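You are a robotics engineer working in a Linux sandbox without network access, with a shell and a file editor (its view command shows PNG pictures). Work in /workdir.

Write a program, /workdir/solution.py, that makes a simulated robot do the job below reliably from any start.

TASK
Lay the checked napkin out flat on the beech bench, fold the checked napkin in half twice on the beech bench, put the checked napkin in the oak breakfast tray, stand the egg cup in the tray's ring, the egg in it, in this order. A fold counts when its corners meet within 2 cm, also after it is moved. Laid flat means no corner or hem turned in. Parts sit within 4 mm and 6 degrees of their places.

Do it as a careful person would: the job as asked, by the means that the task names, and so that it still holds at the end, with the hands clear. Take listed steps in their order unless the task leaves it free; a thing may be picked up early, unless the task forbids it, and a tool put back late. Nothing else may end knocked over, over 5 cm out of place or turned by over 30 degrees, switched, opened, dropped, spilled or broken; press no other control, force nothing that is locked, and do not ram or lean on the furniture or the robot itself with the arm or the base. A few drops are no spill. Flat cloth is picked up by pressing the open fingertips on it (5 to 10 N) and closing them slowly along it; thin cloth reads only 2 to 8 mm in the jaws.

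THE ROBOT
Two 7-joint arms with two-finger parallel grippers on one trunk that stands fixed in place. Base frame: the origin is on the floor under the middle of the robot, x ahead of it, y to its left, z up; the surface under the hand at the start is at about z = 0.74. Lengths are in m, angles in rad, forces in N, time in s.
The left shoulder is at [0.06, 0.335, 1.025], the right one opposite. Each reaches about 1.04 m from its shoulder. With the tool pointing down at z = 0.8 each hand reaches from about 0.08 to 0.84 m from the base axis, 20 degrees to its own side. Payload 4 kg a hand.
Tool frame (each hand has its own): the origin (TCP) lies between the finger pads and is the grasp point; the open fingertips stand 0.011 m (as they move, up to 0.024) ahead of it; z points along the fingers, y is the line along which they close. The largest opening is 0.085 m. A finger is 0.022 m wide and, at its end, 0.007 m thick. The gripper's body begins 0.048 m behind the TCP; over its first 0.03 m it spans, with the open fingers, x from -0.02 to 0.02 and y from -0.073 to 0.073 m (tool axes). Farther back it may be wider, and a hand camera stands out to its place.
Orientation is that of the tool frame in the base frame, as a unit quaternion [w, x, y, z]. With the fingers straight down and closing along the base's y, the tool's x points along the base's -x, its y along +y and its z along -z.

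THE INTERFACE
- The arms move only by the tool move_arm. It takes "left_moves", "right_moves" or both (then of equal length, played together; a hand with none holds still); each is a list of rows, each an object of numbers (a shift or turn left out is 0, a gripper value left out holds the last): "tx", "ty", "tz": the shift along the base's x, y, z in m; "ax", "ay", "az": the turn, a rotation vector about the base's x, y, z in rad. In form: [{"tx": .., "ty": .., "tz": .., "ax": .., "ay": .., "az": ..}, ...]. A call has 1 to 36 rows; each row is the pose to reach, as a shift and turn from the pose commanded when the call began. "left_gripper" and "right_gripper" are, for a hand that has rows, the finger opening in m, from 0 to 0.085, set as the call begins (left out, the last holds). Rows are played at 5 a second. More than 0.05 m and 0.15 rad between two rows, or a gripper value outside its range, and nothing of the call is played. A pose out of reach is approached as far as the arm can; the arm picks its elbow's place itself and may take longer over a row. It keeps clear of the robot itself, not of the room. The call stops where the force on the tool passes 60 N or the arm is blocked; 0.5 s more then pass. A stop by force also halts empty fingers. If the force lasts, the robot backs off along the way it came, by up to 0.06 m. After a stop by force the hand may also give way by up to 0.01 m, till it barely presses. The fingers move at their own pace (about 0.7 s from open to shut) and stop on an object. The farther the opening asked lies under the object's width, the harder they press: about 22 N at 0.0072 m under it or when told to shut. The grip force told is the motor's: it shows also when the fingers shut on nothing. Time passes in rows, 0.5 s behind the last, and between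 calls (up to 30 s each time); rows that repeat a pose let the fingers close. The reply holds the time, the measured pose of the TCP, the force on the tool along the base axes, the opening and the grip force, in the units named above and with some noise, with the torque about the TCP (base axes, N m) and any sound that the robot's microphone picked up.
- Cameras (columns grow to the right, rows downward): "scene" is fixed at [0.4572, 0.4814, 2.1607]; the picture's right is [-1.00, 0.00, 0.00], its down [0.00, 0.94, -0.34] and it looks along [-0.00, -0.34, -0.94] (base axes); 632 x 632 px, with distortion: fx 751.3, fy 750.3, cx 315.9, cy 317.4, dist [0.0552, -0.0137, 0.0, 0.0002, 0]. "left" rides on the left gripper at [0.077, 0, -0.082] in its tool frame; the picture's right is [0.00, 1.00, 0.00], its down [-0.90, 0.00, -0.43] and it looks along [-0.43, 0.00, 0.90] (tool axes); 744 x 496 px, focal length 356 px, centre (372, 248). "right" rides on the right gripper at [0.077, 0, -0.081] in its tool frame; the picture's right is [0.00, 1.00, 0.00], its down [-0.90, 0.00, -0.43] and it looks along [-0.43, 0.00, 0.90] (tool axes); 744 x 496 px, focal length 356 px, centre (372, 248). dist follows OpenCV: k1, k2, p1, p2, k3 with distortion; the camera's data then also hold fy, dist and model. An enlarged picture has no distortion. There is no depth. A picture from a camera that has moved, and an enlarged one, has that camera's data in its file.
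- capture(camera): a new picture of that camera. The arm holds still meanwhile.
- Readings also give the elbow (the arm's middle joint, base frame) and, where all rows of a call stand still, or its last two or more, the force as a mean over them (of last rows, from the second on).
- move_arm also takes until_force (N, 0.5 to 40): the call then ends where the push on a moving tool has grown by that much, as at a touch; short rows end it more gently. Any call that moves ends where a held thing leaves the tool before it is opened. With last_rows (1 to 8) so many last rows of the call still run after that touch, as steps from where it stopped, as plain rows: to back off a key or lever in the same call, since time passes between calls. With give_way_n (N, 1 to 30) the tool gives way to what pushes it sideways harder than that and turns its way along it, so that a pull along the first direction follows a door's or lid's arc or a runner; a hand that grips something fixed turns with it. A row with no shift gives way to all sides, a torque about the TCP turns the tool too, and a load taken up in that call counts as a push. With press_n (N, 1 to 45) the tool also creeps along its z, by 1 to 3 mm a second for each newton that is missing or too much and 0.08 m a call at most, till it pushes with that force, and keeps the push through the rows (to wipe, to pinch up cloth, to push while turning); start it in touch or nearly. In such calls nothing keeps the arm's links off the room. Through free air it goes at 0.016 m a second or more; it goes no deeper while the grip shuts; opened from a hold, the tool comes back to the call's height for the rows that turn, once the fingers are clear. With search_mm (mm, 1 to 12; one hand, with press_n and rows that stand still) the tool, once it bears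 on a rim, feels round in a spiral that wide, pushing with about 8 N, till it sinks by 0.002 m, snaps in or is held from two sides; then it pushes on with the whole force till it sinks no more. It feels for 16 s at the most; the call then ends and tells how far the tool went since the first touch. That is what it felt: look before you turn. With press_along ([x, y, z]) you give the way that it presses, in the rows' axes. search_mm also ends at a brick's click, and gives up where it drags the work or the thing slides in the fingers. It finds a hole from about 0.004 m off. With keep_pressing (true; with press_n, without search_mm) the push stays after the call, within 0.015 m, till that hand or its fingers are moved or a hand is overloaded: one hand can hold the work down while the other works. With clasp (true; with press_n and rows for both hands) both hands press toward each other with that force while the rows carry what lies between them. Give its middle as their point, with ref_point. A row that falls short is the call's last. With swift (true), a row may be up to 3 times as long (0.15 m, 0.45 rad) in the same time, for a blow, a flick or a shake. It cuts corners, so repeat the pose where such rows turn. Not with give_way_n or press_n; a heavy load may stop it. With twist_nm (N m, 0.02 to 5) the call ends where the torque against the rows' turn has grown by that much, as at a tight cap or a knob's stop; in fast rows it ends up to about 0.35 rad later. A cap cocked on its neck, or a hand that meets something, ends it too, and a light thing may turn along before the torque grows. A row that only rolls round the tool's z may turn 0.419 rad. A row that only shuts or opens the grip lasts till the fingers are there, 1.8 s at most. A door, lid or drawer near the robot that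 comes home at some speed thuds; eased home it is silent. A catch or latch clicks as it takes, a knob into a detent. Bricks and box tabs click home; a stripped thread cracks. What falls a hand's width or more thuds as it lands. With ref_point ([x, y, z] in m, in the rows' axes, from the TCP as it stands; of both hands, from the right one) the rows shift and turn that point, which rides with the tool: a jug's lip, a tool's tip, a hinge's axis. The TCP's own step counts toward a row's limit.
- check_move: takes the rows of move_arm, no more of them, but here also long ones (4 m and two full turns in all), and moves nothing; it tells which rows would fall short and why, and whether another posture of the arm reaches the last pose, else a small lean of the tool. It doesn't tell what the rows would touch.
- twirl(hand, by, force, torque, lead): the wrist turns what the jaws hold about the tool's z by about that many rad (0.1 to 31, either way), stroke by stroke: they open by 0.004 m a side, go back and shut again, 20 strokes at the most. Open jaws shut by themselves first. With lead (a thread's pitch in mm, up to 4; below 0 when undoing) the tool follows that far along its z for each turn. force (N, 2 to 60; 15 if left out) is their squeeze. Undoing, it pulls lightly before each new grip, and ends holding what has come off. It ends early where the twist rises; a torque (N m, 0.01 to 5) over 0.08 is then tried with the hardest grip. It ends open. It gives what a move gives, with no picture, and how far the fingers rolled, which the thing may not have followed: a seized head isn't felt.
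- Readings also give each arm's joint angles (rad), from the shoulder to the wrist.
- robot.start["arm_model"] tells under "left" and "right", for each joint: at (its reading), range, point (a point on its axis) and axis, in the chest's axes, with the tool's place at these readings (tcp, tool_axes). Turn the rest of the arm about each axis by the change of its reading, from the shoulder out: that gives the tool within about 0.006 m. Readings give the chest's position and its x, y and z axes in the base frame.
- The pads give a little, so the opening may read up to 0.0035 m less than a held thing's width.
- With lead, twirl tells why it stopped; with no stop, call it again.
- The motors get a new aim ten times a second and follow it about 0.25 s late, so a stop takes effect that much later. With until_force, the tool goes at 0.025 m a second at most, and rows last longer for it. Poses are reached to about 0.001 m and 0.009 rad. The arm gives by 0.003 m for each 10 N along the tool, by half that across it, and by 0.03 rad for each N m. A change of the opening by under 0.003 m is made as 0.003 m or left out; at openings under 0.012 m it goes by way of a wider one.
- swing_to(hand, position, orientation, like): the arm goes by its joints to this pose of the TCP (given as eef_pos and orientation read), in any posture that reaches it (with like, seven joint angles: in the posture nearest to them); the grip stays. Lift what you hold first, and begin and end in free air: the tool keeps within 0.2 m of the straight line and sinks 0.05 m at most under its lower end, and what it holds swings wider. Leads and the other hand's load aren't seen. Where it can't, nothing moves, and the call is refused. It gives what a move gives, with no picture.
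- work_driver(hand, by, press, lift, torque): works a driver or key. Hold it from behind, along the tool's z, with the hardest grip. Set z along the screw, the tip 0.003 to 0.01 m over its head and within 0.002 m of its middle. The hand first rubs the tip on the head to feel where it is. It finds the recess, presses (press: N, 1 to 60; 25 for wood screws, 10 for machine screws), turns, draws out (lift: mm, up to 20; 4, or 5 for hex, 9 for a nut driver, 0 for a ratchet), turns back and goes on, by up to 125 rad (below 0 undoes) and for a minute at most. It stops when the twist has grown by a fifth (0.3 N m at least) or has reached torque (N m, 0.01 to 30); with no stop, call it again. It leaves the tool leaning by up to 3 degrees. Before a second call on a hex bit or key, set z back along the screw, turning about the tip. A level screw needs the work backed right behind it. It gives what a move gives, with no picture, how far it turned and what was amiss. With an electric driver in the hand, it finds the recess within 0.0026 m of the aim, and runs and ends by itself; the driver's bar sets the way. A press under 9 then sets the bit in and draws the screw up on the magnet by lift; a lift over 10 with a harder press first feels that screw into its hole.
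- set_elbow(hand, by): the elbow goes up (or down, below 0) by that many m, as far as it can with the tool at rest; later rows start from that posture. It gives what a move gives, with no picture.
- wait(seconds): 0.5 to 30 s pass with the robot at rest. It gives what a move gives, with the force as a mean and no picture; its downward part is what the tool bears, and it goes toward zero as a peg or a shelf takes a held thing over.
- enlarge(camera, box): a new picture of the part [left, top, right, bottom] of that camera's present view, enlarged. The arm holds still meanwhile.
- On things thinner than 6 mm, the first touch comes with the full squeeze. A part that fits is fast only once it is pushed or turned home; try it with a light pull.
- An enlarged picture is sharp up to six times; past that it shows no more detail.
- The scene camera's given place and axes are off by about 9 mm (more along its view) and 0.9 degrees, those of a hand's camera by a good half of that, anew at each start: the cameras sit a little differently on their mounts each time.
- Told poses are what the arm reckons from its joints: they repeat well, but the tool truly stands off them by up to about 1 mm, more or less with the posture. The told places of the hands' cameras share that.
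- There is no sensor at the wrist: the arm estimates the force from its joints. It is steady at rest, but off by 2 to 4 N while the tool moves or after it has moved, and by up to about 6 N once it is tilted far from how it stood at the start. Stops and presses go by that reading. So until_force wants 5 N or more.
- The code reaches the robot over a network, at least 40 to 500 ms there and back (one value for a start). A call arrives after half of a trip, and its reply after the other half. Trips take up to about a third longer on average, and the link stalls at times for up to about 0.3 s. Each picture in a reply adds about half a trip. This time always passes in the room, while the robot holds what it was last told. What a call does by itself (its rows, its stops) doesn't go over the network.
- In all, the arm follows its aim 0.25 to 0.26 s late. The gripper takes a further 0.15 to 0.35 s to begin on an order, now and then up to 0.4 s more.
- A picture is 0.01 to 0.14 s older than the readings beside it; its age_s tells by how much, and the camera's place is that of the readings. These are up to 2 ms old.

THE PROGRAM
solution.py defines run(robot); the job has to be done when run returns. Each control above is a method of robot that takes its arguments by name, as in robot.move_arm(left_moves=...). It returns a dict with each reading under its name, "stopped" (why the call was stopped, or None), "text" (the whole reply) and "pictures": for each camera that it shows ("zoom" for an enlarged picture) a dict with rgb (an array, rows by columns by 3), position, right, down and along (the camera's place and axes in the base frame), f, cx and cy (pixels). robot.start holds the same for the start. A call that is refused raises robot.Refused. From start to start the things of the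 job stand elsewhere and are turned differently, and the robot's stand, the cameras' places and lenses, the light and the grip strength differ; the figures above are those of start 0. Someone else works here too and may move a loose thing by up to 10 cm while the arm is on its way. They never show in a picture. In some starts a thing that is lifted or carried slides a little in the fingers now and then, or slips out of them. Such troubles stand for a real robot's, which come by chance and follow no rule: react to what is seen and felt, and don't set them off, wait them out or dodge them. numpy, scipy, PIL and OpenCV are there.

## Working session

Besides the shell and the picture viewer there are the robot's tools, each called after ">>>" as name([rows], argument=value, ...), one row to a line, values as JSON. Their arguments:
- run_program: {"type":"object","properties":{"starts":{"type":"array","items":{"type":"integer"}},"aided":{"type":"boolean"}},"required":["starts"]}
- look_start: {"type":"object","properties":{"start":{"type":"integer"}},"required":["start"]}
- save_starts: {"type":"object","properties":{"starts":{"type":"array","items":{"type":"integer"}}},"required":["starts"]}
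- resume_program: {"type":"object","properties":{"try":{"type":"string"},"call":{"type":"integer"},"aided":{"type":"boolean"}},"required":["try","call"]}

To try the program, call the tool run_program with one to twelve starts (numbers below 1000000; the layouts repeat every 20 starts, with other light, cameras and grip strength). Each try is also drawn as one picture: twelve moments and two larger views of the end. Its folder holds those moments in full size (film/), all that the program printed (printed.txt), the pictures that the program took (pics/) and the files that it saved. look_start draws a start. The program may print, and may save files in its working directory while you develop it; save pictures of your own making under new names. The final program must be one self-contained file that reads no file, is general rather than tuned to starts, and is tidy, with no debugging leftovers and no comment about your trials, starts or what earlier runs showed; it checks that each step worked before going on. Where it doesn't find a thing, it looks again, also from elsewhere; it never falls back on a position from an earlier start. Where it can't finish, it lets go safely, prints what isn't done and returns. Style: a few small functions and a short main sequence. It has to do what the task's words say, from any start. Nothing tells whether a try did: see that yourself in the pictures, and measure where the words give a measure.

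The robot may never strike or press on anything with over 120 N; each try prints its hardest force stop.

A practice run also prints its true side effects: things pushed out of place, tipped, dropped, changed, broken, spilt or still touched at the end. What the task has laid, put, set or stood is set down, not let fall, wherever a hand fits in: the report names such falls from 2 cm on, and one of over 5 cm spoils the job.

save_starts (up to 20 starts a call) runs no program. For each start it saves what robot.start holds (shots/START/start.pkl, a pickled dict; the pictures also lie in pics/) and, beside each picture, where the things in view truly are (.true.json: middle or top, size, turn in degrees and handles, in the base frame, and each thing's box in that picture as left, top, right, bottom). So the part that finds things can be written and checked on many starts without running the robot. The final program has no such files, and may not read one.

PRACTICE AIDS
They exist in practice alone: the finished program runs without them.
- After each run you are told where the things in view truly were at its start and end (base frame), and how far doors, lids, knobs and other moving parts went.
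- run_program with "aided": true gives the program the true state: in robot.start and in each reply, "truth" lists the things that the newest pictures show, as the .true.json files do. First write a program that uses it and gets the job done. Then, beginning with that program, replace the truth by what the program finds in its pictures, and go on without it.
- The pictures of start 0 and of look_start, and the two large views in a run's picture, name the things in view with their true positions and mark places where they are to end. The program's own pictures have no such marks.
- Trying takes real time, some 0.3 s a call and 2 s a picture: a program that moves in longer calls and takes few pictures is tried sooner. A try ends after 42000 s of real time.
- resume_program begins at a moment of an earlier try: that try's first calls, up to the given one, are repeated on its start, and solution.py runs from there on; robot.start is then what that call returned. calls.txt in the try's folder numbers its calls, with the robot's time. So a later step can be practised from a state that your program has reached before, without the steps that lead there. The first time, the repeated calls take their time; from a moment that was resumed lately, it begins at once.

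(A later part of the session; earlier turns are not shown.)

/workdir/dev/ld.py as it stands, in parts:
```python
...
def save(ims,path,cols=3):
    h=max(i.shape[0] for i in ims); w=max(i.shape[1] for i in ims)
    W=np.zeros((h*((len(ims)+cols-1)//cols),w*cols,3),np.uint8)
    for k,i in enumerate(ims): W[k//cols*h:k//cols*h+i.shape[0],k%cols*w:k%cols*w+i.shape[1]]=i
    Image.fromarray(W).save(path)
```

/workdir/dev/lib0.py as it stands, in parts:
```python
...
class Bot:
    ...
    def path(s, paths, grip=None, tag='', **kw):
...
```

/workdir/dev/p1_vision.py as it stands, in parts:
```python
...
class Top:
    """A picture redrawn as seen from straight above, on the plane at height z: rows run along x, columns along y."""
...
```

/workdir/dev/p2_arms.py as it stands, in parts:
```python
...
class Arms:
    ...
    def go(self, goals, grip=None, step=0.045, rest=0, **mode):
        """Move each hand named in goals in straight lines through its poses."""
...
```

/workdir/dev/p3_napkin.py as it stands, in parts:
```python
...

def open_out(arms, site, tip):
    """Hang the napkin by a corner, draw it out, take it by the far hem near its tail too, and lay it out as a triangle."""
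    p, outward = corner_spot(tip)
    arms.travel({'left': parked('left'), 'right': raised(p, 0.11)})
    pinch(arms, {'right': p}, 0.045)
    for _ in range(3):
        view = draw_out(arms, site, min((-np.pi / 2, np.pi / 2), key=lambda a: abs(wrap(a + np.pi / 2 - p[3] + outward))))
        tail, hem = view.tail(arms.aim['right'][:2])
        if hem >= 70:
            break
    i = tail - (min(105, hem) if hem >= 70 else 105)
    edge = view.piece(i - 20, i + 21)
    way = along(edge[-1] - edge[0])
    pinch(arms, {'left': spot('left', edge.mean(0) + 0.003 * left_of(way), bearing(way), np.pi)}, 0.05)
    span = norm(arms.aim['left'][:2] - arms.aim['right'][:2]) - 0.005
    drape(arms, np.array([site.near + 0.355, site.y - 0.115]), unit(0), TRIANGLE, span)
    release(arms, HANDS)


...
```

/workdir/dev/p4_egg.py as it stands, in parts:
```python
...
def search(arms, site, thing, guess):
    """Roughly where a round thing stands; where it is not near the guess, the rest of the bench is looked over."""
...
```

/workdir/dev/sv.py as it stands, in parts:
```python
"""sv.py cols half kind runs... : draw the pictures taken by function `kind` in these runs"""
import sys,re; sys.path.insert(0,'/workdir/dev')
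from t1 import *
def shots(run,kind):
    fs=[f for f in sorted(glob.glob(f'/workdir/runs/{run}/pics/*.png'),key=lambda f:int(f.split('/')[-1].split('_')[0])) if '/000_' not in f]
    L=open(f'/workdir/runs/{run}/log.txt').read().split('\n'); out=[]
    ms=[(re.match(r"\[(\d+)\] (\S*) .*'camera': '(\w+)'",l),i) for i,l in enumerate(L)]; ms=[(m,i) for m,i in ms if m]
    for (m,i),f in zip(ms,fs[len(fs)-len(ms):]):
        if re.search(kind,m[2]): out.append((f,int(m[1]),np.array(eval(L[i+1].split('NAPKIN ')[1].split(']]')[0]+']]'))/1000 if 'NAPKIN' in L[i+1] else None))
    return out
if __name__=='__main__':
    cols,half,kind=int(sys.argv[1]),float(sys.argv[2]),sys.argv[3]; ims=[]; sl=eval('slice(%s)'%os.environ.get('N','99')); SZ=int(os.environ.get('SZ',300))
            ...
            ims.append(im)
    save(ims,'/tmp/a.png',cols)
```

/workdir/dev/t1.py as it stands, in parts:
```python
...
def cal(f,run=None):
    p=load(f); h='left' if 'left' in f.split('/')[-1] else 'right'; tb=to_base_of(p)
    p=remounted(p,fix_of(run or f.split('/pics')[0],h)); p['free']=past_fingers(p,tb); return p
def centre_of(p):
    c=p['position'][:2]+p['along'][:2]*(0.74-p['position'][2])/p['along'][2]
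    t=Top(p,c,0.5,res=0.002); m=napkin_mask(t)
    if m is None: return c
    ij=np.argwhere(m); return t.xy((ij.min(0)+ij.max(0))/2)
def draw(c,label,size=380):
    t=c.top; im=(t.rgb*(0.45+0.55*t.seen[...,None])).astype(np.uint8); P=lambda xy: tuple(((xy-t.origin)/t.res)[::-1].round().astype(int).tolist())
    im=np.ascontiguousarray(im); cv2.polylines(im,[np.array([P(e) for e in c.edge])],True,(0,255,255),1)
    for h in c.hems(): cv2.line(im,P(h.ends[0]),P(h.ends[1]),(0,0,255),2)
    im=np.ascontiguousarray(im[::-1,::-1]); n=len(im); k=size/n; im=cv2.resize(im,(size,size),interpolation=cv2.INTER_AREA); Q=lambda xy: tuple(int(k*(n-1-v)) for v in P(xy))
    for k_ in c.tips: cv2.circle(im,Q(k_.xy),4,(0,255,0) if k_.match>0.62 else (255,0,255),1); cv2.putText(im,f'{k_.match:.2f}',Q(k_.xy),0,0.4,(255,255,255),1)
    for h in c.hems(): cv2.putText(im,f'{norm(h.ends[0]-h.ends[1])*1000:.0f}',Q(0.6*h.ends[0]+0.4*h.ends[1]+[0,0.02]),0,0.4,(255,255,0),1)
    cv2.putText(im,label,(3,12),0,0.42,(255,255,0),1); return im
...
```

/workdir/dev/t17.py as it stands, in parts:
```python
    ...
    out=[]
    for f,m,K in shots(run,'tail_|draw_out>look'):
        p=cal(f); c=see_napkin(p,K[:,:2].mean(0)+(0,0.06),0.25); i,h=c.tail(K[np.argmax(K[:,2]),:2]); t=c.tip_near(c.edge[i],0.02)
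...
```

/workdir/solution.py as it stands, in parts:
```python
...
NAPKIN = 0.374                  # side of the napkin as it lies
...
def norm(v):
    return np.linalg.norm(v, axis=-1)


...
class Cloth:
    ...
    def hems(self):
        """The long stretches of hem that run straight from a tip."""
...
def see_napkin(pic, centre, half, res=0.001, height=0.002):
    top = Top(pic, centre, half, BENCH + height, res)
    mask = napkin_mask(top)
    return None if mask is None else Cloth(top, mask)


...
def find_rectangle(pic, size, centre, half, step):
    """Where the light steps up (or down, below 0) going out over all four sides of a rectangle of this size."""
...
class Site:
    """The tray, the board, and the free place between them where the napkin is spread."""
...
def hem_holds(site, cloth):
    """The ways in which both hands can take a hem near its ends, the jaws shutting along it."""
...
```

>>> run_program(starts=[140,141,142,143,144,145,146,147,149,150,151,153], aided=true)

```text
start 140: the program ran to its end; ended at 902 s after 341 calls; force stops 0; side effects: napkin is still touched; picture: runs/219_start140/film.png
truly, at the start (base frame, m): checked napkin middle [0.657, -0.38, 0.758], its own corners [[0.707, -0.352, 0.74], [0.75, -0.432, 0.742], [0.629, -0.442, 0.74], [0.566, -0.247, 0.741]], 27% lying open; beech bench top [0.685, 0.14, 0.74], turned -90.0 degrees; oak breakfast tray top [0.543, 0.32, 0.746], turned -90.0 degrees; egg cup middle [0.405, -0.385, 0.771], turned 0.0 degrees; boiled egg middle [0.405, -0.295, 0.777], turned 0.0 degrees; egg board middle [0.405, -0.34, 0.752], turned 0.0 degrees; oak breakfast tray middle [0.505, 0.32, 0.751], turned -90.0 degrees
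truly, at the end (base frame, m): checked napkin middle [0.603, -0.11, 0.745], its own corners [[0.635, 0.095, 0.758], [0.487, -0.105, 0.763], [0.68, -0.356, 0.758], [0.479, -0.111, 0.74]], 43% lying open; beech bench top [0.685, 0.14, 0.74], turned -90.0 degrees; oak breakfast tray top [0.559, 0.326, 0.746], turned -88.0 degrees; egg cup middle [0.405, -0.385, 0.771], turned 0.0 degrees; boiled egg middle [0.405, -0.295, 0.777], turned 0.0 degrees; egg board middle [0.405, -0.34, 0.752], turned 0.0 degrees; oak breakfast tray middle [0.521, 0.325, 0.751], turned -88.0 degrees
[7] t=22 seen 0.28    corner
[43] t=127 seen 0.61    corner
[79] t=234 seen 0.55    corner
[110] t=328 seen 0.55    hem
[126] t=364 seen 0.97 m0.22 [369 364 353 371] h0.85 | 0.96 [358 352 350 350] 0.751    smooth
[133] t=381 seen 1.00 m0.27 [363 370 364 375] h0.91 | 0.99 [353 357 360 354] 0.75    hem
[149] t=416 seen 0.99 m0.04 [351 372 359 375] h0.33 | 0.97 [344 358 354 355] 0.749 [156] t=439 seen 0.99 m0.11 [345 378 361 375] h0.19 | 0.98 [343 357 357 352] 0.749 [172] t=474 seen 0.85 m0.10 [355 326 353 321] h-0.16    iron
[179] t=491 seen 0.86 m0.08 [356 325 376 321] h-0.16    smooth
[188] t=511 seen 0.89 m0.02 [428 326 375 318] h-0.33 | 0.86 [362 298 357 276] 0.759   [192] ['spread', 'smooth', 'go']  ['right hand out of reach, approached as far as the arm can: row 15 (row 15: joint 4 at its end (1 is at the shoulder); short by 0.003 m and 0.0 rad)']
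  [192] MOVED oak breakfast tray [0.505, 0.32, 0.751] [0.521, 0.325, 0.751] 0
   smooth
[197] t=531 seen 0.88 m0.05 [421 322 376 317] h-0.03    hem
[213] t=566 seen 0.98 m0.19 [361 361 364 367] h0.28 | 0.96 [344 349 357 359] 0.754    hem
[229] t=602 seen 0.96 m0.63 [368 361 376 357] h0.84 | 0.94 [356 344 362 354] 0.755    smooth
[236] t=619 seen 0.99 m0.57 [370 369 369 368] h0.88 | 0.98 [350 357 360 363] 0.751 [243] t=636 seen 0.99 m0.90 [369 378 377 368] h0.90 | 0.99 [365 356 360 369] 0.757 [259] t=670 seen 0.87 m0.09 [362 329 378 312] h-0.66 | 0.86 [356 276 352 265] 0.757    iron
[266] t=687 seen 0.87 | 0.86 [361 277 352 266] 0.757    corner
[298] t=774 seen 0.38    corner
[334] t=884 seen 0.43    corner
END time limit

start 141: the program ran to its end; ended at 310 s after 159 calls; force stops 0; side effects: none; picture: runs/219_start141/film.png
truly, at the start (base frame, m): checked napkin middle [0.663, -0.198, 0.757], its own corners [[0.692, -0.161, 0.741], [0.765, -0.231, 0.741], [0.7, -0.305, 0.741], [0.517, -0.113, 0.741]], 31% lying open; beech bench top [0.685, 0.24, 0.74], turned -90.0 degrees; oak breakfast tray top [0.543, 0.42, 0.746], turned -90.0 degrees; egg cup middle [0.369, -0.265, 0.771], turned -38.0 degrees; boiled egg middle [0.369, -0.183, 0.777], turned 56.0 degrees; egg board middle [0.415, -0.24, 0.752], turned 0.0 degrees; oak breakfast tray middle [0.505, 0.42, 0.751], turned -90.0 degrees
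truly, at the end (base frame, m): checked napkin middle [0.538, 0.422, 0.748], its own corners [[0.453, 0.328, 0.748], [0.45, 0.326, 0.749], [0.451, 0.327, 0.75], [0.454, 0.329, 0.747]], 26% lying open; beech bench top [0.685, 0.24, 0.74], turned -90.0 degrees; oak breakfast tray top [0.543, 0.42, 0.746], turned -90.0 degrees; egg cup middle [0.387, 0.477, 0.767], turned 47.0 degrees; boiled egg middle [0.387, 0.476, 0.794], turned 138.0 degrees; oak breakfast tray middle [0.505, 0.42, 0.751], turned -90.0 degrees; egg board middle [0.415, -0.24, 0.752], turned 0.0 degrees
[6] t=12 seen 0.32    corner
[32] t=81 seen 0.58    hem
[48] t=115 seen 0.99 m0.56 [377 368 375 370] h0.88 | 0.97 [373 374 369 371] 0.75    smooth
[55] t=129 seen 1.00 m0.90 [374 376 379 374] h0.93 | 0.99 [377 373 373 378] 0.747 match 0.74
extent [189 297] 0.99
[75] t=167 FOLD1 [2, 5]
jut 16
pred -5
lap 17
[91] t=200 seen 0.25 extent [187 188] 1.01
[107] t=226 seen 0.26 extent [189 188] 1.01
[107] t=226 TRAY [5]
match 0.74

start 142: the program ran to its end; ended at 904 s after 361 calls; force stops 0; side effects: napkin is still touched; picture: runs/219_start142/film.png
truly, at the start (base frame, m): checked napkin middle [0.558, -0.334, 0.759], its own corners [[0.585, -0.296, 0.741], [0.645, -0.388, 0.741], [0.528, -0.406, 0.741], [0.434, -0.224, 0.741]], 27% lying open; beech bench top [0.585, 0.19, 0.74], turned -90.0 degrees; oak breakfast tray top [0.443, 0.37, 0.746], turned -90.0 degrees; egg cup middle [0.307, -0.345, 0.771], turned 163.0 degrees; boiled egg middle [0.314, -0.264, 0.777], turned 2.0 degrees; egg board middle [0.315, -0.309, 0.752], turned 2.0 degrees; oak breakfast tray middle [0.405, 0.37, 0.751], turned -90.0 degrees
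truly, at the end (base frame, m): checked napkin middle [0.79, 0.008, 0.99], its own corners [[0.796, -0.176, 0.828], [0.772, -0.126, 1.107], [0.772, 0.16, 1.107], [0.756, 0.152, 0.832]], 17% lying open; beech bench top [0.585, 0.19, 0.74], turned -90.0 degrees; oak breakfast tray top [0.443, 0.37, 0.746], turned -90.0 degrees; egg cup middle [0.307, -0.345, 0.771], turned 163.0 degrees; boiled egg middle [0.314, -0.264, 0.777], turned 2.0 degrees
[6] t=12 seen 0.26    corner
[42] t=115 seen 0.46    corner
[78] t=215 seen 0.30    corner
spreading the napkin: a pinch took no cloth
[116] t=312 seen 0.43    corner
[152] t=415 seen 0.66    hem
[168] t=449 seen 0.90 m0.03 [371 364 354 326] h-0.87 | 0.89 [313 331 363 366] 0.771    smooth
[175] t=467 seen 0.95 m0.69 [368 370 372 341] h-0.98 | 0.94 [317 357 372 361] 0.758    smooth
[182] t=483 seen 0.98 m0.72 [375 373 372 354] h-0.99 | 0.96 [342 359 373 371] 0.756    hem
[198] t=517 seen 0.99 m0.77 [374 371 370 373] h0.76 | 0.98 [367 370 373 372] 0.748 extent [185 296] 1.01
[218] t=558 FOLD1 [4, 14]
jut 19
  [222] ['clamp_end', 'travel', 'go']  ['left hand out of reach, approached as far as the arm can: row 12 (row 12: joint 1, 6 at its end (1 is at the shoulder); short by 0.018 m and 0.035 rad)']
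  [223] ['fold_again', 'clamp_end', 'go']  ['left hand out of reach, approached as far as the arm can: row 2 (row 2: joint 1, 6 at its end (1 is at the shoulder); short by 0.008 m and 0.017 rad)']
folding the napkin: a hand fell short of its place
[233] t=583 seen 0.51    corner
[269] t=682 seen 0.51    hem
[285] t=715 seen 0.86 m0.07 [371 343 354 338] h-0.76 | 0.86 [356 332 344 293] 0.767    hem
[301] t=748 seen 0.88 m0.02 [365 353 362 345] h-0.86 | 0.87 [352 341 353 319] 0.763    hem
[317] t=783 seen 0.89 | 0.88 [340 307 318 335] 0.763    corner
[353] t=887 seen 0.77    hem
END time limit

start 143: the program ran to its end; ended at 383 s after 200 calls; force stops 0; side effects: none; picture: runs/219_start143/film.png
truly, at the start (base frame, m): checked napkin middle [0.678, -0.306, 0.758], its own corners [[0.712, -0.262, 0.74], [0.785, -0.334, 0.745], [0.676, -0.399, 0.741], [0.541, -0.22, 0.741]], 28% lying open; beech bench top [0.685, 0.19, 0.74], turned -90.0 degrees; oak breakfast tray top [0.543, 0.37, 0.746], turned -90.0 degrees; egg cup middle [0.37, -0.343, 0.771], turned -147.0 degrees; boiled egg middle [0.401, -0.243, 0.777], turned 5.0 degrees; egg board middle [0.405, -0.288, 0.752], turned 5.0 degrees; oak breakfast tray middle [0.505, 0.37, 0.751], turned -90.0 degrees
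truly, at the end (base frame, m): checked napkin middle [0.542, 0.371, 0.749], its own corners [[0.458, 0.283, 0.748], [0.453, 0.276, 0.748], [0.461, 0.28, 0.764], [0.457, 0.278, 0.747]], 26% lying open; beech bench top [0.685, 0.19, 0.74], turned -90.0 degrees; oak breakfast tray top [0.543, 0.37, 0.746], turned -90.0 degrees; egg cup middle [0.388, 0.425, 0.767], turned -66.0 degrees; boiled egg middle [0.389, 0.424, 0.794], turned 134.0 degrees; oak breakfast tray middle [0.505, 0.37, 0.751], turned -90.0 degrees; egg board middle [0.406, -0.288, 0.752], turned 5.0 degrees
[6] t=12 seen 0.29    corner
[37] t=97 seen 0.61    hem
[53] t=131 seen 0.98 m0.38 [370 363 377 372] h0.61 | 0.97 [365 367 367 372] 0.751    smooth
[60] t=146 seen 0.99 m0.84 [371 373 373 376] h0.88 | 0.98 [374 369 371 372] 0.748 extent [188 298] 0.98
[80] t=185 FOLD1 [5, 31]
jut 14
pred 8
lap 22
[96] t=216 seen 0.25 extent [185 193] 1.0
[110] t=237 seen 0.25 extent [186 189] 0.99
[126] t=264 seen 0.25 extent [189 186] 0.99
[126] t=264 TRAY [18]
placing the egg: the egg is borne too high

start 144: the program ran to its end; ended at 900 s after 360 calls; force stops 0; side effects: napkin is still touched; picture: runs/219_start144/film.png
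truly, at the start (base frame, m): checked napkin middle [0.65, -0.148, 0.761], its own corners [[0.682, -0.119, 0.741], [0.749, -0.199, 0.747], [0.635, -0.222, 0.764], [0.526, -0.049, 0.743]], 21% lying open; beech bench top [0.685, 0.29, 0.74], turned -90.0 degrees; oak breakfast tray top [0.543, 0.47, 0.746], turned -90.0 degrees; egg cup middle [0.408, -0.234, 0.771], turned -5.0 degrees; boiled egg middle [0.366, -0.156, 0.777], turned -52.0 degrees; egg board middle [0.411, -0.189, 0.752], turned -5.0 degrees; oak breakfast tray middle [0.505, 0.47, 0.751], turned -90.0 degrees
truly, at the end (base frame, m): checked napkin middle [0.605, 0.043, 0.747], its own corners [[0.673, -0.19, 0.767], [0.479, 0.033, 0.741], [0.662, 0.235, 0.794], [0.472, 0.04, 0.742]], 42% lying open; beech bench top [0.685, 0.29, 0.74], turned -90.0 degrees; oak breakfast tray top [0.543, 0.47, 0.746], turned -90.0 degrees; egg cup middle [0.408, -0.234, 0.771], turned -5.0 degrees; boiled egg middle [0.366, -0.156, 0.777], turned -52.0 degrees; egg board middle [0.411, -0.189, 0.752], turned -5.0 degrees; oak breakfast tray middle [0.505, 0.47, 0.751], turned -90.0 degrees
[6] t=11 seen 0.21    corner
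[42] t=116 seen 0.52    corner
[78] t=214 seen 0.63    corner
[104] t=278 seen 0.59   [111] ['pinch', 'lift', 'go'] stopped in row 3 (right hand): the held thing left the tool; the comma []
   hem
spreading the napkin: stopped in row 3 (right hand): the held thing left the tool; the commanded pose is now the measured one
[119] t=305 seen 0.59    corner
[155] t=412 seen 0.38    corner
[191] t=515 seen 0.65    corner
[217] t=579 seen 0.55    hem
[235] t=615 seen 0.95 m0.17 [369 339 369 366] h0.13 | 0.92 [359 337 366 360] 0.755    smooth
[244] t=634 seen 0.99 m0.83 [366 364 369 374] h0.91 | 0.98 [366 363 363 371] 0.751 match 0.72
extent [186 297] 1.0
[264] t=668 FOLD1 [7, 9]
jut 16
pred 3
lap 18
[280] t=701 seen 0.25 extent [190 192] 0.97
[294] t=721 seen 0.25 extent [190 191] 0.97
folding the napkin: the second fold is not true
[302] t=733 seen 0.27    corner
[338] t=842 seen 0.56    corner
END time limit

start 145: the program ran to its end; ended at 335 s after 164 calls; force stops 0; side effects: none; picture: runs/219_start145/film.png
truly, at the start (base frame, m): checked napkin middle [0.669, -0.277, 0.758], its own corners [[0.713, -0.242, 0.741], [0.757, -0.342, 0.742], [0.645, -0.37, 0.741], [0.58, -0.162, 0.741]], 27% lying open; beech bench top [0.685, 0.19, 0.74], turned -90.0 degrees; oak breakfast tray top [0.543, 0.37, 0.746], turned -90.0 degrees; egg cup middle [0.398, -0.35, 0.771], turned -8.0 degrees; boiled egg middle [0.411, -0.261, 0.777], turned -8.0 degrees; egg board middle [0.404, -0.305, 0.752], turned -8.0 degrees; oak breakfast tray middle [0.505, 0.37, 0.751], turned -90.0 degrees
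truly, at the end (base frame, m): checked napkin middle [0.544, 0.368, 0.748], its own corners [[0.458, 0.281, 0.748], [0.456, 0.275, 0.749], [0.454, 0.276, 0.749], [0.463, 0.28, 0.747]], 25% lying open; beech bench top [0.685, 0.19, 0.74], turned -90.0 degrees; oak breakfast tray top [0.543, 0.368, 0.746], turned -90.0 degrees; egg cup middle [0.387, 0.422, 0.767], turned 41.0 degrees; boiled egg middle [0.387, 0.422, 0.793], turned 66.0 degrees; oak breakfast tray middle [0.505, 0.367, 0.751], turned -90.0 degrees; egg board middle [0.404, -0.306, 0.752], turned -8.0 degrees
[6] t=12 seen 0.27    corner
[37] t=95 seen 0.59    hem
[53] t=129 seen 0.96 m0.00 [364 359 370 356] h-0.74 | 0.95 [356 362 358 368] 0.76    smooth
[60] t=145 seen 0.99 m0.78 [373 371 365 371] h0.90 | 0.98 [368 370 370 363] 0.751 extent [190 300] 0.97
[80] t=186 FOLD1 [7, 9]
jut 11
  [86] MOVED oak breakfast tray [0.505, 0.37, 0.751] [0.505, 0.367, 0.751] 0
pred -4
lap 12
[96] t=218 seen 0.25 extent [183 190] 1.01
[112] t=246 seen 0.25 extent [187 189] 1.0
[112] t=246 TRAY [10]

start 146: the program ran to its end; ended at 901 s after 346 calls; force stops 0; side effects: none; picture: runs/219_start146/film.png
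truly, at the start (base frame, m): checked napkin middle [0.569, -0.203, 0.758], its own corners [[0.611, -0.163, 0.741], [0.642, -0.275, 0.743], [0.555, -0.325, 0.741], [0.473, -0.061, 0.741]], 26% lying open; beech bench top [0.585, 0.24, 0.74], turned -90.0 degrees; oak breakfast tray top [0.443, 0.42, 0.746], turned -90.0 degrees; egg cup middle [0.315, -0.285, 0.771], turned 0.0 degrees; boiled egg middle [0.315, -0.195, 0.777], turned 0.0 degrees; oak breakfast tray middle [0.405, 0.42, 0.751], turned -90.0 degrees; egg board middle [0.315, -0.24, 0.752], turned 0.0 degrees
truly, at the end (base frame, m): checked napkin middle [0.438, 0.158, 0.745], its own corners [[0.62, 0.324, 0.741], [0.297, 0.285, 0.757], [0.239, -0.009, 0.747], [0.611, -0.032, 0.741]], 87% lying open; beech bench top [0.585, 0.24, 0.74], turned -90.0 degrees; oak breakfast tray top [0.443, 0.422, 0.746], turned -90.0 degrees; egg cup middle [0.315, -0.285, 0.771], turned 0.0 degrees; boiled egg middle [0.315, -0.195, 0.777], turned 0.0 degrees; egg board middle [0.315, -0.24, 0.752], turned 0.0 degrees; oak breakfast tray middle [0.405, 0.423, 0.751], turned -90.0 degrees
[6] t=12 seen 0.26    corner
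[42] t=115 seen 0.37    corner
[78] t=216 seen 0.56    corner
[114] t=319 seen 0.63    hem
[130] t=352 seen 0.79    corner
[166] t=448 seen 0.71    corner
[192] t=510 seen 0.40    corner
[228] t=614 seen 0.60   [235] ['pinch', 'lift', 'go'] stopped in row 3 (right hand): the held thing left the tool; the comma []
   hem
spreading the napkin: stopped in row 3 (right hand): the held thing left the tool; the commanded pose is now the measured one
[243] t=643 seen 0.59    corner
[279] t=744 seen 0.61    hem
[295] t=779 seen 0.96 m0.51 [372 368 369 341] h-0.09 | 0.93 [366 355 330 370] 0.753    smooth
[302] t=797 seen 0.98 m0.87 [373 372 372 358] h-0.95 | 0.97 [370 360 343 369] 0.754    smooth
[309] t=813 seen 0.97 m0.69 [364 372 373 357] h-0.99 | 0.97 [371 362 342 369] 0.753    hem
[325] t=852 seen 0.98 m0.66 [355 374 369 372] h-0.42 | 0.97 [369 355 342 372] 0.753    smooth
[332] t=868 seen 0.99 m0.75 [363 375 368 377] h-0.85 | 0.98 [367 362 345 372] 0.753   [337] MOVED oak breakfast tray [0.405, 0.42, 0.751] [0.405, 0.423, 0.751] 0
[341] t=890 seen 0.89 m0.32 [324 374 360 350] h-0.97 | 0.87 [356 326 300 373] 0.774    iron
[345] t=895 seen 0.89 m0.31 [325 374 360 349] h-0.96 | 0.87 [356 326 300 373] 0.774    hem
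END time limit

start 147: the program ran to its end; ended at 521 s after 240 calls; force stops 0; side effects: none; picture: runs/219_start147/film.png
truly, at the start (base frame, m): checked napkin middle [0.586, -0.203, 0.758], its own corners [[0.624, -0.159, 0.741], [0.69, -0.227, 0.741], [0.589, -0.291, 0.74], [0.45, -0.105, 0.741]], 28% lying open; beech bench top [0.585, 0.24, 0.74], turned -90.0 degrees; oak breakfast tray top [0.443, 0.42, 0.746], turned -90.0 degrees; egg cup middle [0.288, -0.276, 0.771], turned 8.0 degrees; boiled egg middle [0.275, -0.187, 0.777], turned 8.0 degrees; oak breakfast tray middle [0.405, 0.42, 0.751], turned -90.0 degrees; egg board middle [0.281, -0.232, 0.752], turned 8.0 degrees
truly, at the end (base frame, m): checked napkin middle [0.439, 0.419, 0.748], its own corners [[0.35, 0.332, 0.747], [0.348, 0.332, 0.748], [0.345, 0.329, 0.749], [0.346, 0.332, 0.75]], 26% lying open; beech bench top [0.585, 0.24, 0.74], turned -90.0 degrees; oak breakfast tray top [0.443, 0.42, 0.746], turned -90.0 degrees; egg cup middle [0.287, 0.475, 0.767], turned 102.0 degrees; boiled egg middle [0.288, 0.476, 0.794], turned -102.0 degrees; oak breakfast tray middle [0.405, 0.42, 0.751], turned -90.0 degrees; egg board middle [0.281, -0.232, 0.752], turned 8.0 degrees
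[6] t=13 seen 0.28    corner
[37] t=99 seen 0.60    hem
[53] t=137 seen 0.95 m0.02 [364 362 374 340] h-0.97 | 0.93 [364 364 320 359] 0.761    hem
[69] t=178 seen 0.95 m0.16 [370 380 358 376] h0.08 | 0.95 [355 371 370 377] 0.758    smooth
[76] t=196 seen 0.99 m0.80 [371 373 374 378] h0.70 | 0.98 [372 370 370 377] 0.75 extent [188 301] 0.99
[96] t=240 FOLD1 [3, 3]
jut 16
pred -3
lap 12
[112] t=278 seen 0.26 extent [193 189] 0.99
[128] t=308 seen 0.26 extent [193 189] 0.98
[128] t=308 TRAY [6]
placing the egg: the egg is borne too high
placing the egg: the egg is not where it was
placing the egg: the egg is not where it was
placing the egg: the egg is borne too high

start 149: the program ran to its end; ended at 373 s after 160 calls; force stops 0; side effects: none; picture: runs/219_start149/film.png
truly, at the start (base frame, m): checked napkin middle [0.645, -0.366, 0.758], its own corners [[0.687, -0.33, 0.741], [0.738, -0.405, 0.743], [0.624, -0.445, 0.74], [0.543, -0.239, 0.741]], 31% lying open; beech bench top [0.635, 0.09, 0.74], turned -90.0 degrees; oak breakfast tray top [0.493, 0.27, 0.746], turned -90.0 degrees; egg cup middle [0.345, -0.441, 0.771], turned 4.0 degrees; boiled egg middle [0.344, -0.361, 0.777], turned -2.0 degrees; egg board middle [0.343, -0.406, 0.752], turned -2.0 degrees; oak breakfast tray middle [0.455, 0.27, 0.751], turned -90.0 degrees
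truly, at the end (base frame, m): checked napkin middle [0.489, 0.269, 0.749], its own corners [[0.403, 0.177, 0.748], [0.399, 0.177, 0.749], [0.398, 0.179, 0.751], [0.404, 0.177, 0.747]], 26% lying open; beech bench top [0.635, 0.09, 0.74], turned -90.0 degrees; oak breakfast tray top [0.493, 0.269, 0.746], turned -90.0 degrees; egg cup middle [0.338, 0.325, 0.767], turned 90.0 degrees; boiled egg middle [0.338, 0.325, 0.794], turned 42.0 degrees; egg board middle [0.342, -0.404, 0.752], turned -2.0 degrees; oak breakfast tray middle [0.455, 0.269, 0.751], turned -90.0 degrees
[7] t=23 seen 0.32    corner
[33] t=100 seen 0.57    hem
[49] t=141 seen 0.97 m0.41 [367 368 374 353] h-0.57 | 0.96 [370 363 354 375] 0.759    smooth
[56] t=159 seen 1.00 m0.84 [372 374 372 375] h0.89 | 0.99 [375 370 373 373] 0.747 extent [191 302] 0.97
[76] t=201 FOLD1 [4, 8]
jut 13
pred 1
lap 12
[92] t=237 seen 0.25 extent [188 189] 1.0
[108] t=269 seen 0.26 extent [191 188] 0.99
[108] t=269 TRAY [7]

start 150: the program ran to its end; ended at 330 s after 154 calls; force stops 0; side effects: none; picture: runs/219_start150/film.png
truly, at the start (base frame, m): checked napkin middle [0.693, -0.319, 0.762], its own corners [[0.745, -0.259, 0.745], [0.805, -0.333, 0.743], [0.679, -0.414, 0.741], [0.536, -0.248, 0.741]], 26% lying open; beech bench top [0.685, 0.19, 0.74], turned -90.0 degrees; oak breakfast tray top [0.543, 0.37, 0.746], turned -90.0 degrees; egg cup middle [0.381, -0.31, 0.771], turned 113.0 degrees; boiled egg middle [0.396, -0.23, 0.777], turned 7.0 degrees; egg board middle [0.401, -0.275, 0.752], turned 7.0 degrees; oak breakfast tray middle [0.505, 0.37, 0.751], turned -90.0 degrees
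truly, at the end (base frame, m): checked napkin middle [0.539, 0.371, 0.748], its own corners [[0.453, 0.282, 0.747], [0.447, 0.278, 0.748], [0.448, 0.279, 0.749], [0.457, 0.278, 0.747]], 26% lying open; beech bench top [0.685, 0.19, 0.74], turned -90.0 degrees; oak breakfast tray top [0.543, 0.369, 0.746], turned -90.0 degrees; egg cup middle [0.387, 0.422, 0.767], turned -169.0 degrees; boiled egg middle [0.387, 0.422, 0.794], turned 82.0 degrees; oak breakfast tray middle [0.505, 0.368, 0.751], turned -90.0 degrees; egg board middle [0.401, -0.275, 0.752], turned 7.0 degrees
[6] t=13 seen 0.27    corner
[32] t=80 seen 0.63    hem
[50] t=120 seen 0.98 m0.78 [373 366 376 373] h0.90 | 0.97 [368 369 369 375] 0.747 extent [191 301] 0.96
[70] t=164 FOLD1 [4, 8]
jut 14
pred 1
lap 10
[86] t=199 seen 0.25 extent [189 188] 1.0
[102] t=230 seen 0.25 extent [191 185] 1.0
[102] t=230 TRAY [10]

start 151: the program ran to its end; ended at 336 s after 179 calls; force stops 0; side effects: none; picture: runs/219_start151/film.png
truly, at the start (base frame, m): checked napkin middle [0.641, -0.427, 0.76], its own corners [[0.67, -0.371, 0.741], [0.747, -0.454, 0.744], [0.675, -0.53, 0.741], [0.521, -0.322, 0.741]], 27% lying open; beech bench top [0.635, 0.09, 0.74], turned -90.0 degrees; oak breakfast tray top [0.493, 0.27, 0.746], turned -90.0 degrees; egg cup middle [0.316, -0.439, 0.771], turned -135.0 degrees; boiled egg middle [0.358, -0.341, 0.777], turned 4.0 degrees; egg board middle [0.361, -0.385, 0.752], turned 4.0 degrees; oak breakfast tray middle [0.455, 0.27, 0.751], turned -90.0 degrees
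truly, at the end (base frame, m): checked napkin middle [0.497, 0.27, 0.748], its own corners [[0.412, 0.181, 0.747], [0.407, 0.176, 0.748], [0.41, 0.176, 0.749], [0.413, 0.177, 0.747]], 26% lying open; beech bench top [0.635, 0.09, 0.74], turned -90.0 degrees; oak breakfast tray top [0.493, 0.27, 0.746], turned -90.0 degrees; egg cup middle [0.338, 0.324, 0.767], turned -104.0 degrees; boiled egg middle [0.339, 0.323, 0.793], turned 67.0 degrees; egg board middle [0.362, -0.386, 0.752], turned 4.0 degrees; oak breakfast tray middle [0.455, 0.27, 0.751], turned -90.0 degrees
[7] t=21 seen 0.27    corner
[33] t=83 seen 0.62    hem
[49] t=117 seen 0.97 m0.69 [370 367 372 360] h0.83 | 0.97 [370 366 361 372] 0.753    smooth
[56] t=132 seen 0.99 m0.77 [375 372 372 368] h0.85 | 0.99 [374 371 371 372] 0.746 extent [189 298] 0.98
[76] t=166 FOLD1 [4, 5]
jut 17
pred -2
lap 17
[92] t=196 seen 0.25 extent [185 187] 1.01
[108] t=223 seen 0.25 extent [188 190] 0.99
[108] t=223 TRAY [7]
match 0.7
  [146] ['sight', 'travel', 'go']  ['right hand out of reach, approached as far as the arm can: row 9 (row 9: joint 1 at its end (1 is at the shoulder); short by 0.04 m and 0.052 rad)']
placing the egg: a hand fell short of its place

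start 153: the program ran to its end; ended at 305 s after 159 calls; force stops 0; side effects: none; picture: runs/219_start153/film.png
truly, at the start (base frame, m): checked napkin middle [0.675, -0.354, 0.757], its own corners [[0.703, -0.318, 0.741], [0.77, -0.377, 0.744], [0.679, -0.435, 0.741], [0.551, -0.238, 0.741]], 30% lying open; beech bench top [0.685, 0.14, 0.74], turned -90.0 degrees; oak breakfast tray top [0.543, 0.32, 0.746], turned -90.0 degrees; egg cup middle [0.404, -0.397, 0.771], turned -87.0 degrees; boiled egg middle [0.401, -0.319, 0.777], turned -2.0 degrees; egg board middle [0.399, -0.364, 0.752], turned -2.0 degrees; oak breakfast tray middle [0.505, 0.32, 0.751], turned -90.0 degrees
truly, at the end (base frame, m): checked napkin middle [0.542, 0.319, 0.748], its own corners [[0.458, 0.228, 0.747], [0.453, 0.224, 0.748], [0.456, 0.226, 0.749], [0.459, 0.227, 0.747]], 26% lying open; beech bench top [0.685, 0.14, 0.74], turned -90.0 degrees; oak breakfast tray top [0.543, 0.32, 0.746], turned -90.0 degrees; egg cup middle [0.387, 0.375, 0.767], turned -40.0 degrees; boiled egg middle [0.387, 0.375, 0.794], turned 67.0 degrees; egg board middle [0.398, -0.364, 0.752], turned -2.0 degrees; oak breakfast tray middle [0.505, 0.32, 0.751], turned -90.0 degrees
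[6] t=12 seen 0.31    corner
[32] t=73 seen 0.59    hem
[48] t=107 seen 0.97 m0.17 [366 363 374 366] h-0.91 | 0.96 [366 362 366 375] 0.758    smooth
[55] t=122 seen 0.99 m0.64 [375 371 372 375] h0.87 | 0.99 [372 372 374 372] 0.749 match 0.74
extent [190 300] 0.98
[75] t=162 FOLD1 [2, 8]
jut 19
pred 2
lap 18
[91] t=193 seen 0.25 extent [186 187] 1.01
match 0.74
[107] t=220 seen 0.26 extent [191 188] 0.99
[107] t=220 TRAY [7]
match 0.73
```

```bash
cd /workdir; cat > dev/t19.py <<'E'
import sys; sys.path.insert(0,'/workdir/dev')
from sv import *
W=190
def view(f,K,centre,half,label,mark=None):
    p=cal(f); t=Top(p,centre,half); im=np.clip(cv2.resize(t.rgb[::-1,::-1],(W,W),interpolation=cv2.INTER_AREA)*1.3,0,255).astype(np.uint8)
    P=lambda xy: tuple(int(W*(1-v/(2*half))) for v in (xy-t.origin)[::-1])
    for j,q in enumerate(K): cv2.putText(im,str(j),tuple(np.add(P(q[:2]),(-3,4)).tolist()),0,0.38,(0,255,0),1)
    if mark is not None: cv2.circle(im,P(mark),4,(0,255,255),1)
    cv2.putText(im,label,(2,11),0,0.38,(255,255,0),1); return im
rows=[]
for run in sys.argv[2:]:
    L=open(f'/workdir/runs/{run}/log.txt').read(); S=shots(run,'survey'); T=shots(run,'draw_out>look'); k=0
    for (f,n,K),(f2,n2,K2) in zip(S,S[1:]):
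        seg=L[L.index(f'[{n}] '):L.index(f'[{n2}] ')]
        if 'open_out' not in seg: continue
        k+=1
        if k>int(sys.argv[1]): break
        r=np.array(eval(re.search(r'open_out>pinch>go.* r \[([^\]]*)\]',seg)[1]))[:2]; o=re.search(r'pinch>lift>go.* r .* o([\d.]+)',seg)[1]
        tt=[t for t in T if n<t[1]<n2]
        ims=[view(f,K,r,0.09,f'{run[-3:]} {n} o{o}',r)]+[view(t[0],t[2],t[2][:,:2].mean(0)+(0,0.03),0.22,f'{t[1]}') for t in tt[:1]+tt[-1:]]
        rows.append(np.hstack((ims+[ims[0]*0]*2)[:3]+[view(f2,K2,K2[:,:2].mean(0)+(0.03,0),0.3,f'{n2}')]))
rows+=[rows[0]*0]*(len(rows)%2); h=len(rows)//2
cv2.imwrite('/tmp/a.png',np.hstack([np.vstack(rows[:h]),np.vstack(rows[h:])])[...,::-1])
E
python3 dev/t19.py 4 219_start14{0,2,4,6}
```

```text
(no output)
```

View /tmp/a.png

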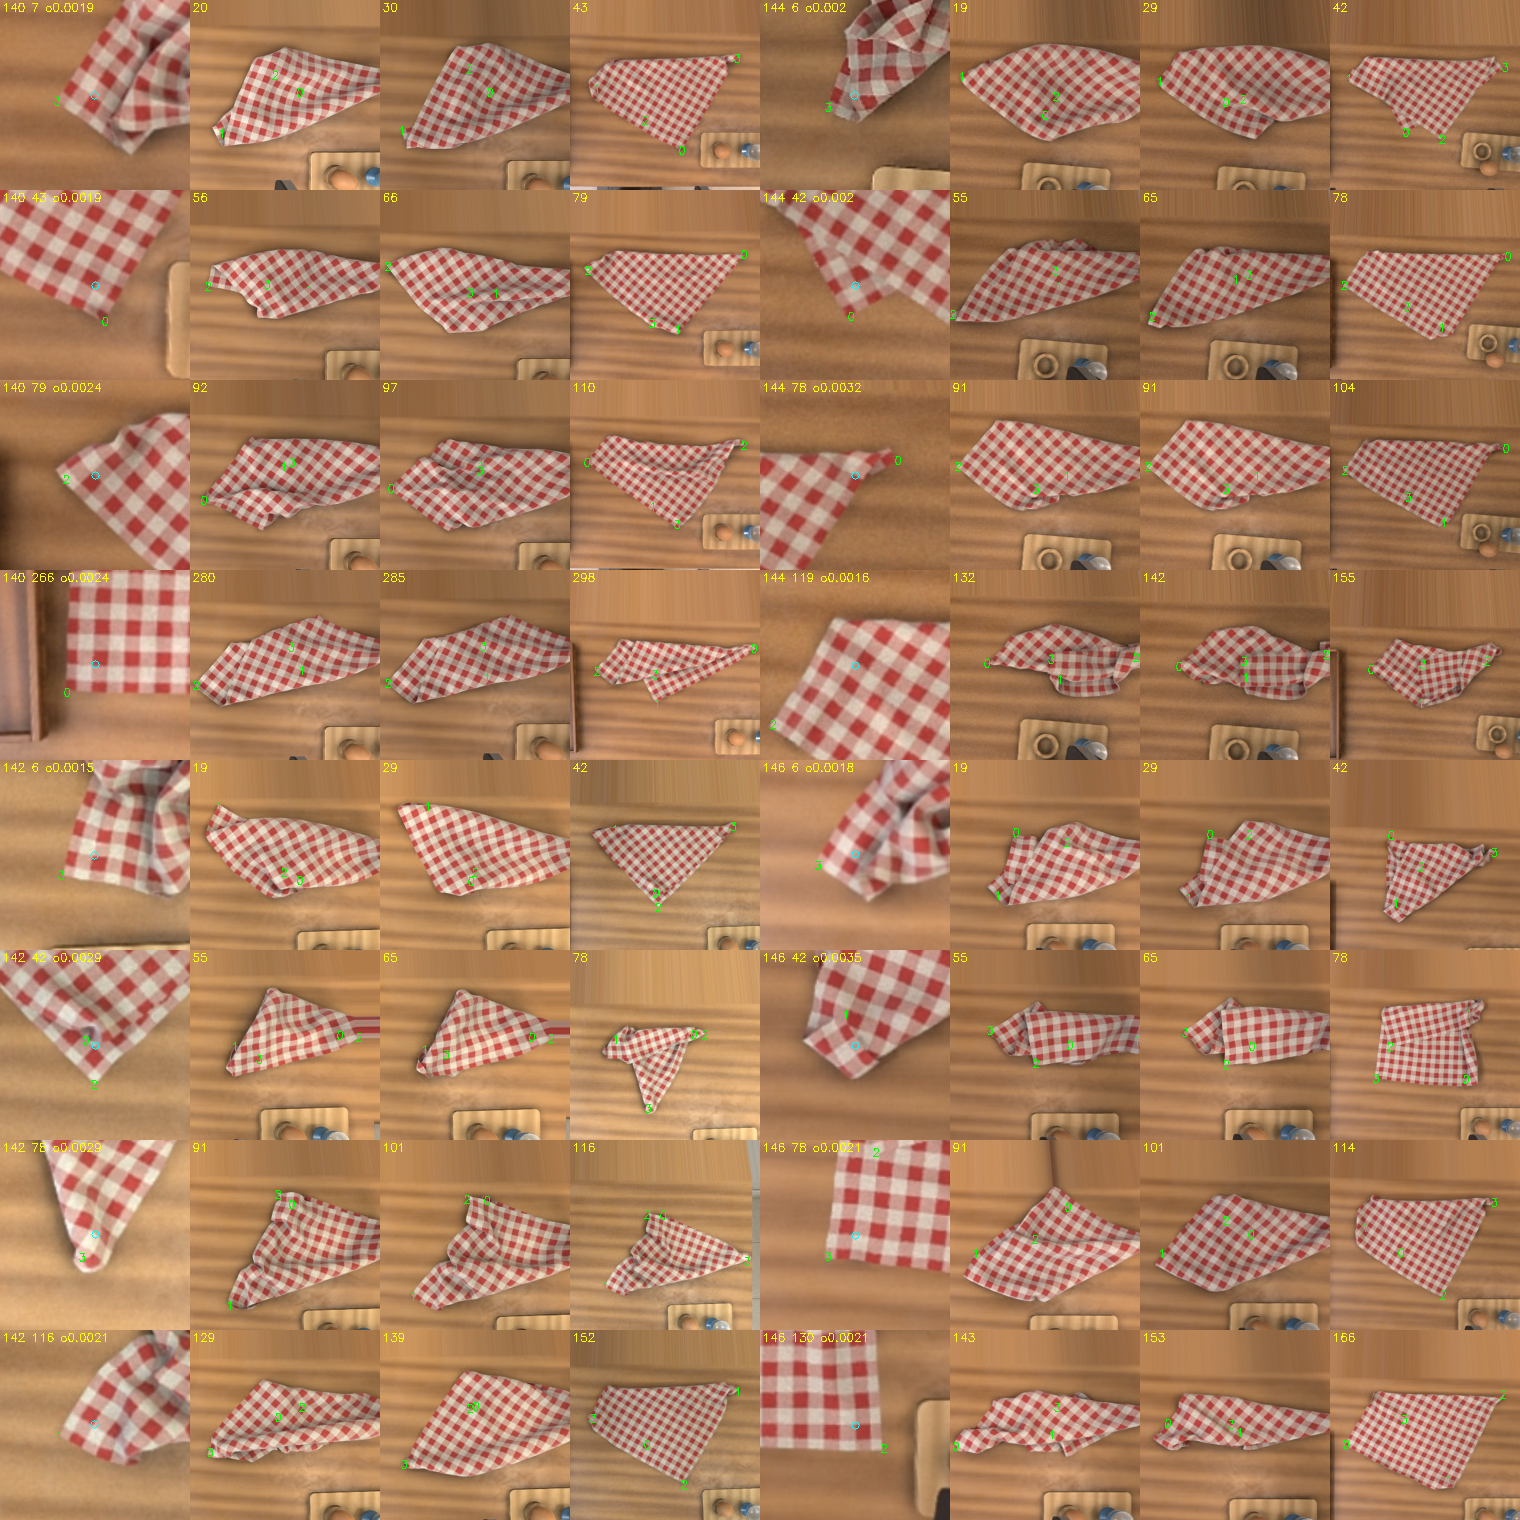

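```bash
cd /workdir; cat > dev/t20.py <<'E'
import sys; sys.path.insert(0,'/workdir/dev'); sys.path.insert(0,'/workdir')
from sv import *
import solution as S_
def site_of(run):
    L=open(f'/workdir/runs/{run}/log.txt').read(); fs=shots(run,'locate'); fr=[]
    tl=[f for f,n,K in fs if 'left' in f][0]; br=[f for f,n,K in fs if 'right' in f][0]
    it=iter([S_.find_rectangle(cal(tl),S_.TRAY,(0.45,0.36),0.42,0.07),S_.find_rectangle(cal(br),S_.BOARD,(0.42,-0.26),0.42,-0.05)])
    keep=S_.locate; S_.locate=lambda *a: next(it); s=S_.Site(None); S_.locate=keep; return s
if __name__=='__main__':
  ims=[]
  for run in sys.argv[1:]:
    L=open(f'/workdir/runs/{run}/log.txt').read(); S=shots(run,'survey'); site=site_of(run)
    for (f,n,K),(f2,n2,K2),nxt in zip(S,S[1:],S[2:]+[None]):
        seg=L[L.index(f'[{n}] '):L.index(f'[{n2}] ')]
        if 'open_out>drape' not in seg: continue
        p=cal(f2); c=S_.see_napkin(p,centre_of(p),0.36); c2=see_napkin(p,c.centre,0.26)
        if c.area<0.48*NAPKIN**2: continue
        hs=list(S_.hem_holds(site,c))
        if any(h.full for h in hs): continue
        print(run[-3:],n2,[(round(norm(h.ends[0]-h.ends[1])*1000),int(h.cornered)) for h in c.hems()],'holds',[round(h.length*1000) for h in hs],'true',(norm(K2-np.roll(K2,1,0))*1000).round().astype(int).tolist())
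        im=draw(c2,f'{run[-3:]} {n2}',380)
        for j,k in enumerate(K2): cv2.putText(im,str(j),tuple(int(380*(1-v/0.52))+d for v,d in zip((k[:2]-c2.top.origin)[::-1],(-3,4))),0,0.4,(0,255,0),1)
        ims.append(im)
  save(ims,'/tmp/a.png',4)
E
python3 dev/t20.py 219_start14{0,2,4,6}
```

```text
140 43 [(305, 0), (348, 0)] holds [348] true [339, 334, 183, 352]
140 79 [(335, 1), (315, 0), (335, 1)] holds [315] true [363, 317, 340, 265]
140 110 [(261, 0), (355, 1), (355, 1)] holds [355, 355] true [345, 250, 344, 325]
144 42 [] holds [] true [376, 249, 352, 301]
144 78 [(296, 0), (306, 1), (344, 0)] holds [296, 306] true [357, 306, 335, 211]
144 104 [(355, 1), (320, 1), (355, 1)] holds [355, 320, 355] true [344, 304, 353, 218]
144 191 [(344, 0), (348, 0)] holds [344, 348] true [336, 339, 336, 212]
144 217 [(357, 0)] holds [357] true [325, 325, 351, 278]
144 338 [(340, 1), (323, 0), (340, 1)] holds [340, 323, 340] true [331, 302, 112, 349]
146 78 [(328, 1), (328, 1)] holds [328, 328] true [286, 209, 272, 109]
146 114 [(317, 0), (332, 0)] holds [317, 332] true [333, 139, 329, 335]
146 166 [(336, 0), (341, 0)] holds [336, 341] true [199, 343, 322, 324]
146 228 [(339, 0)] holds [339] true [221, 340, 282, 340]
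```

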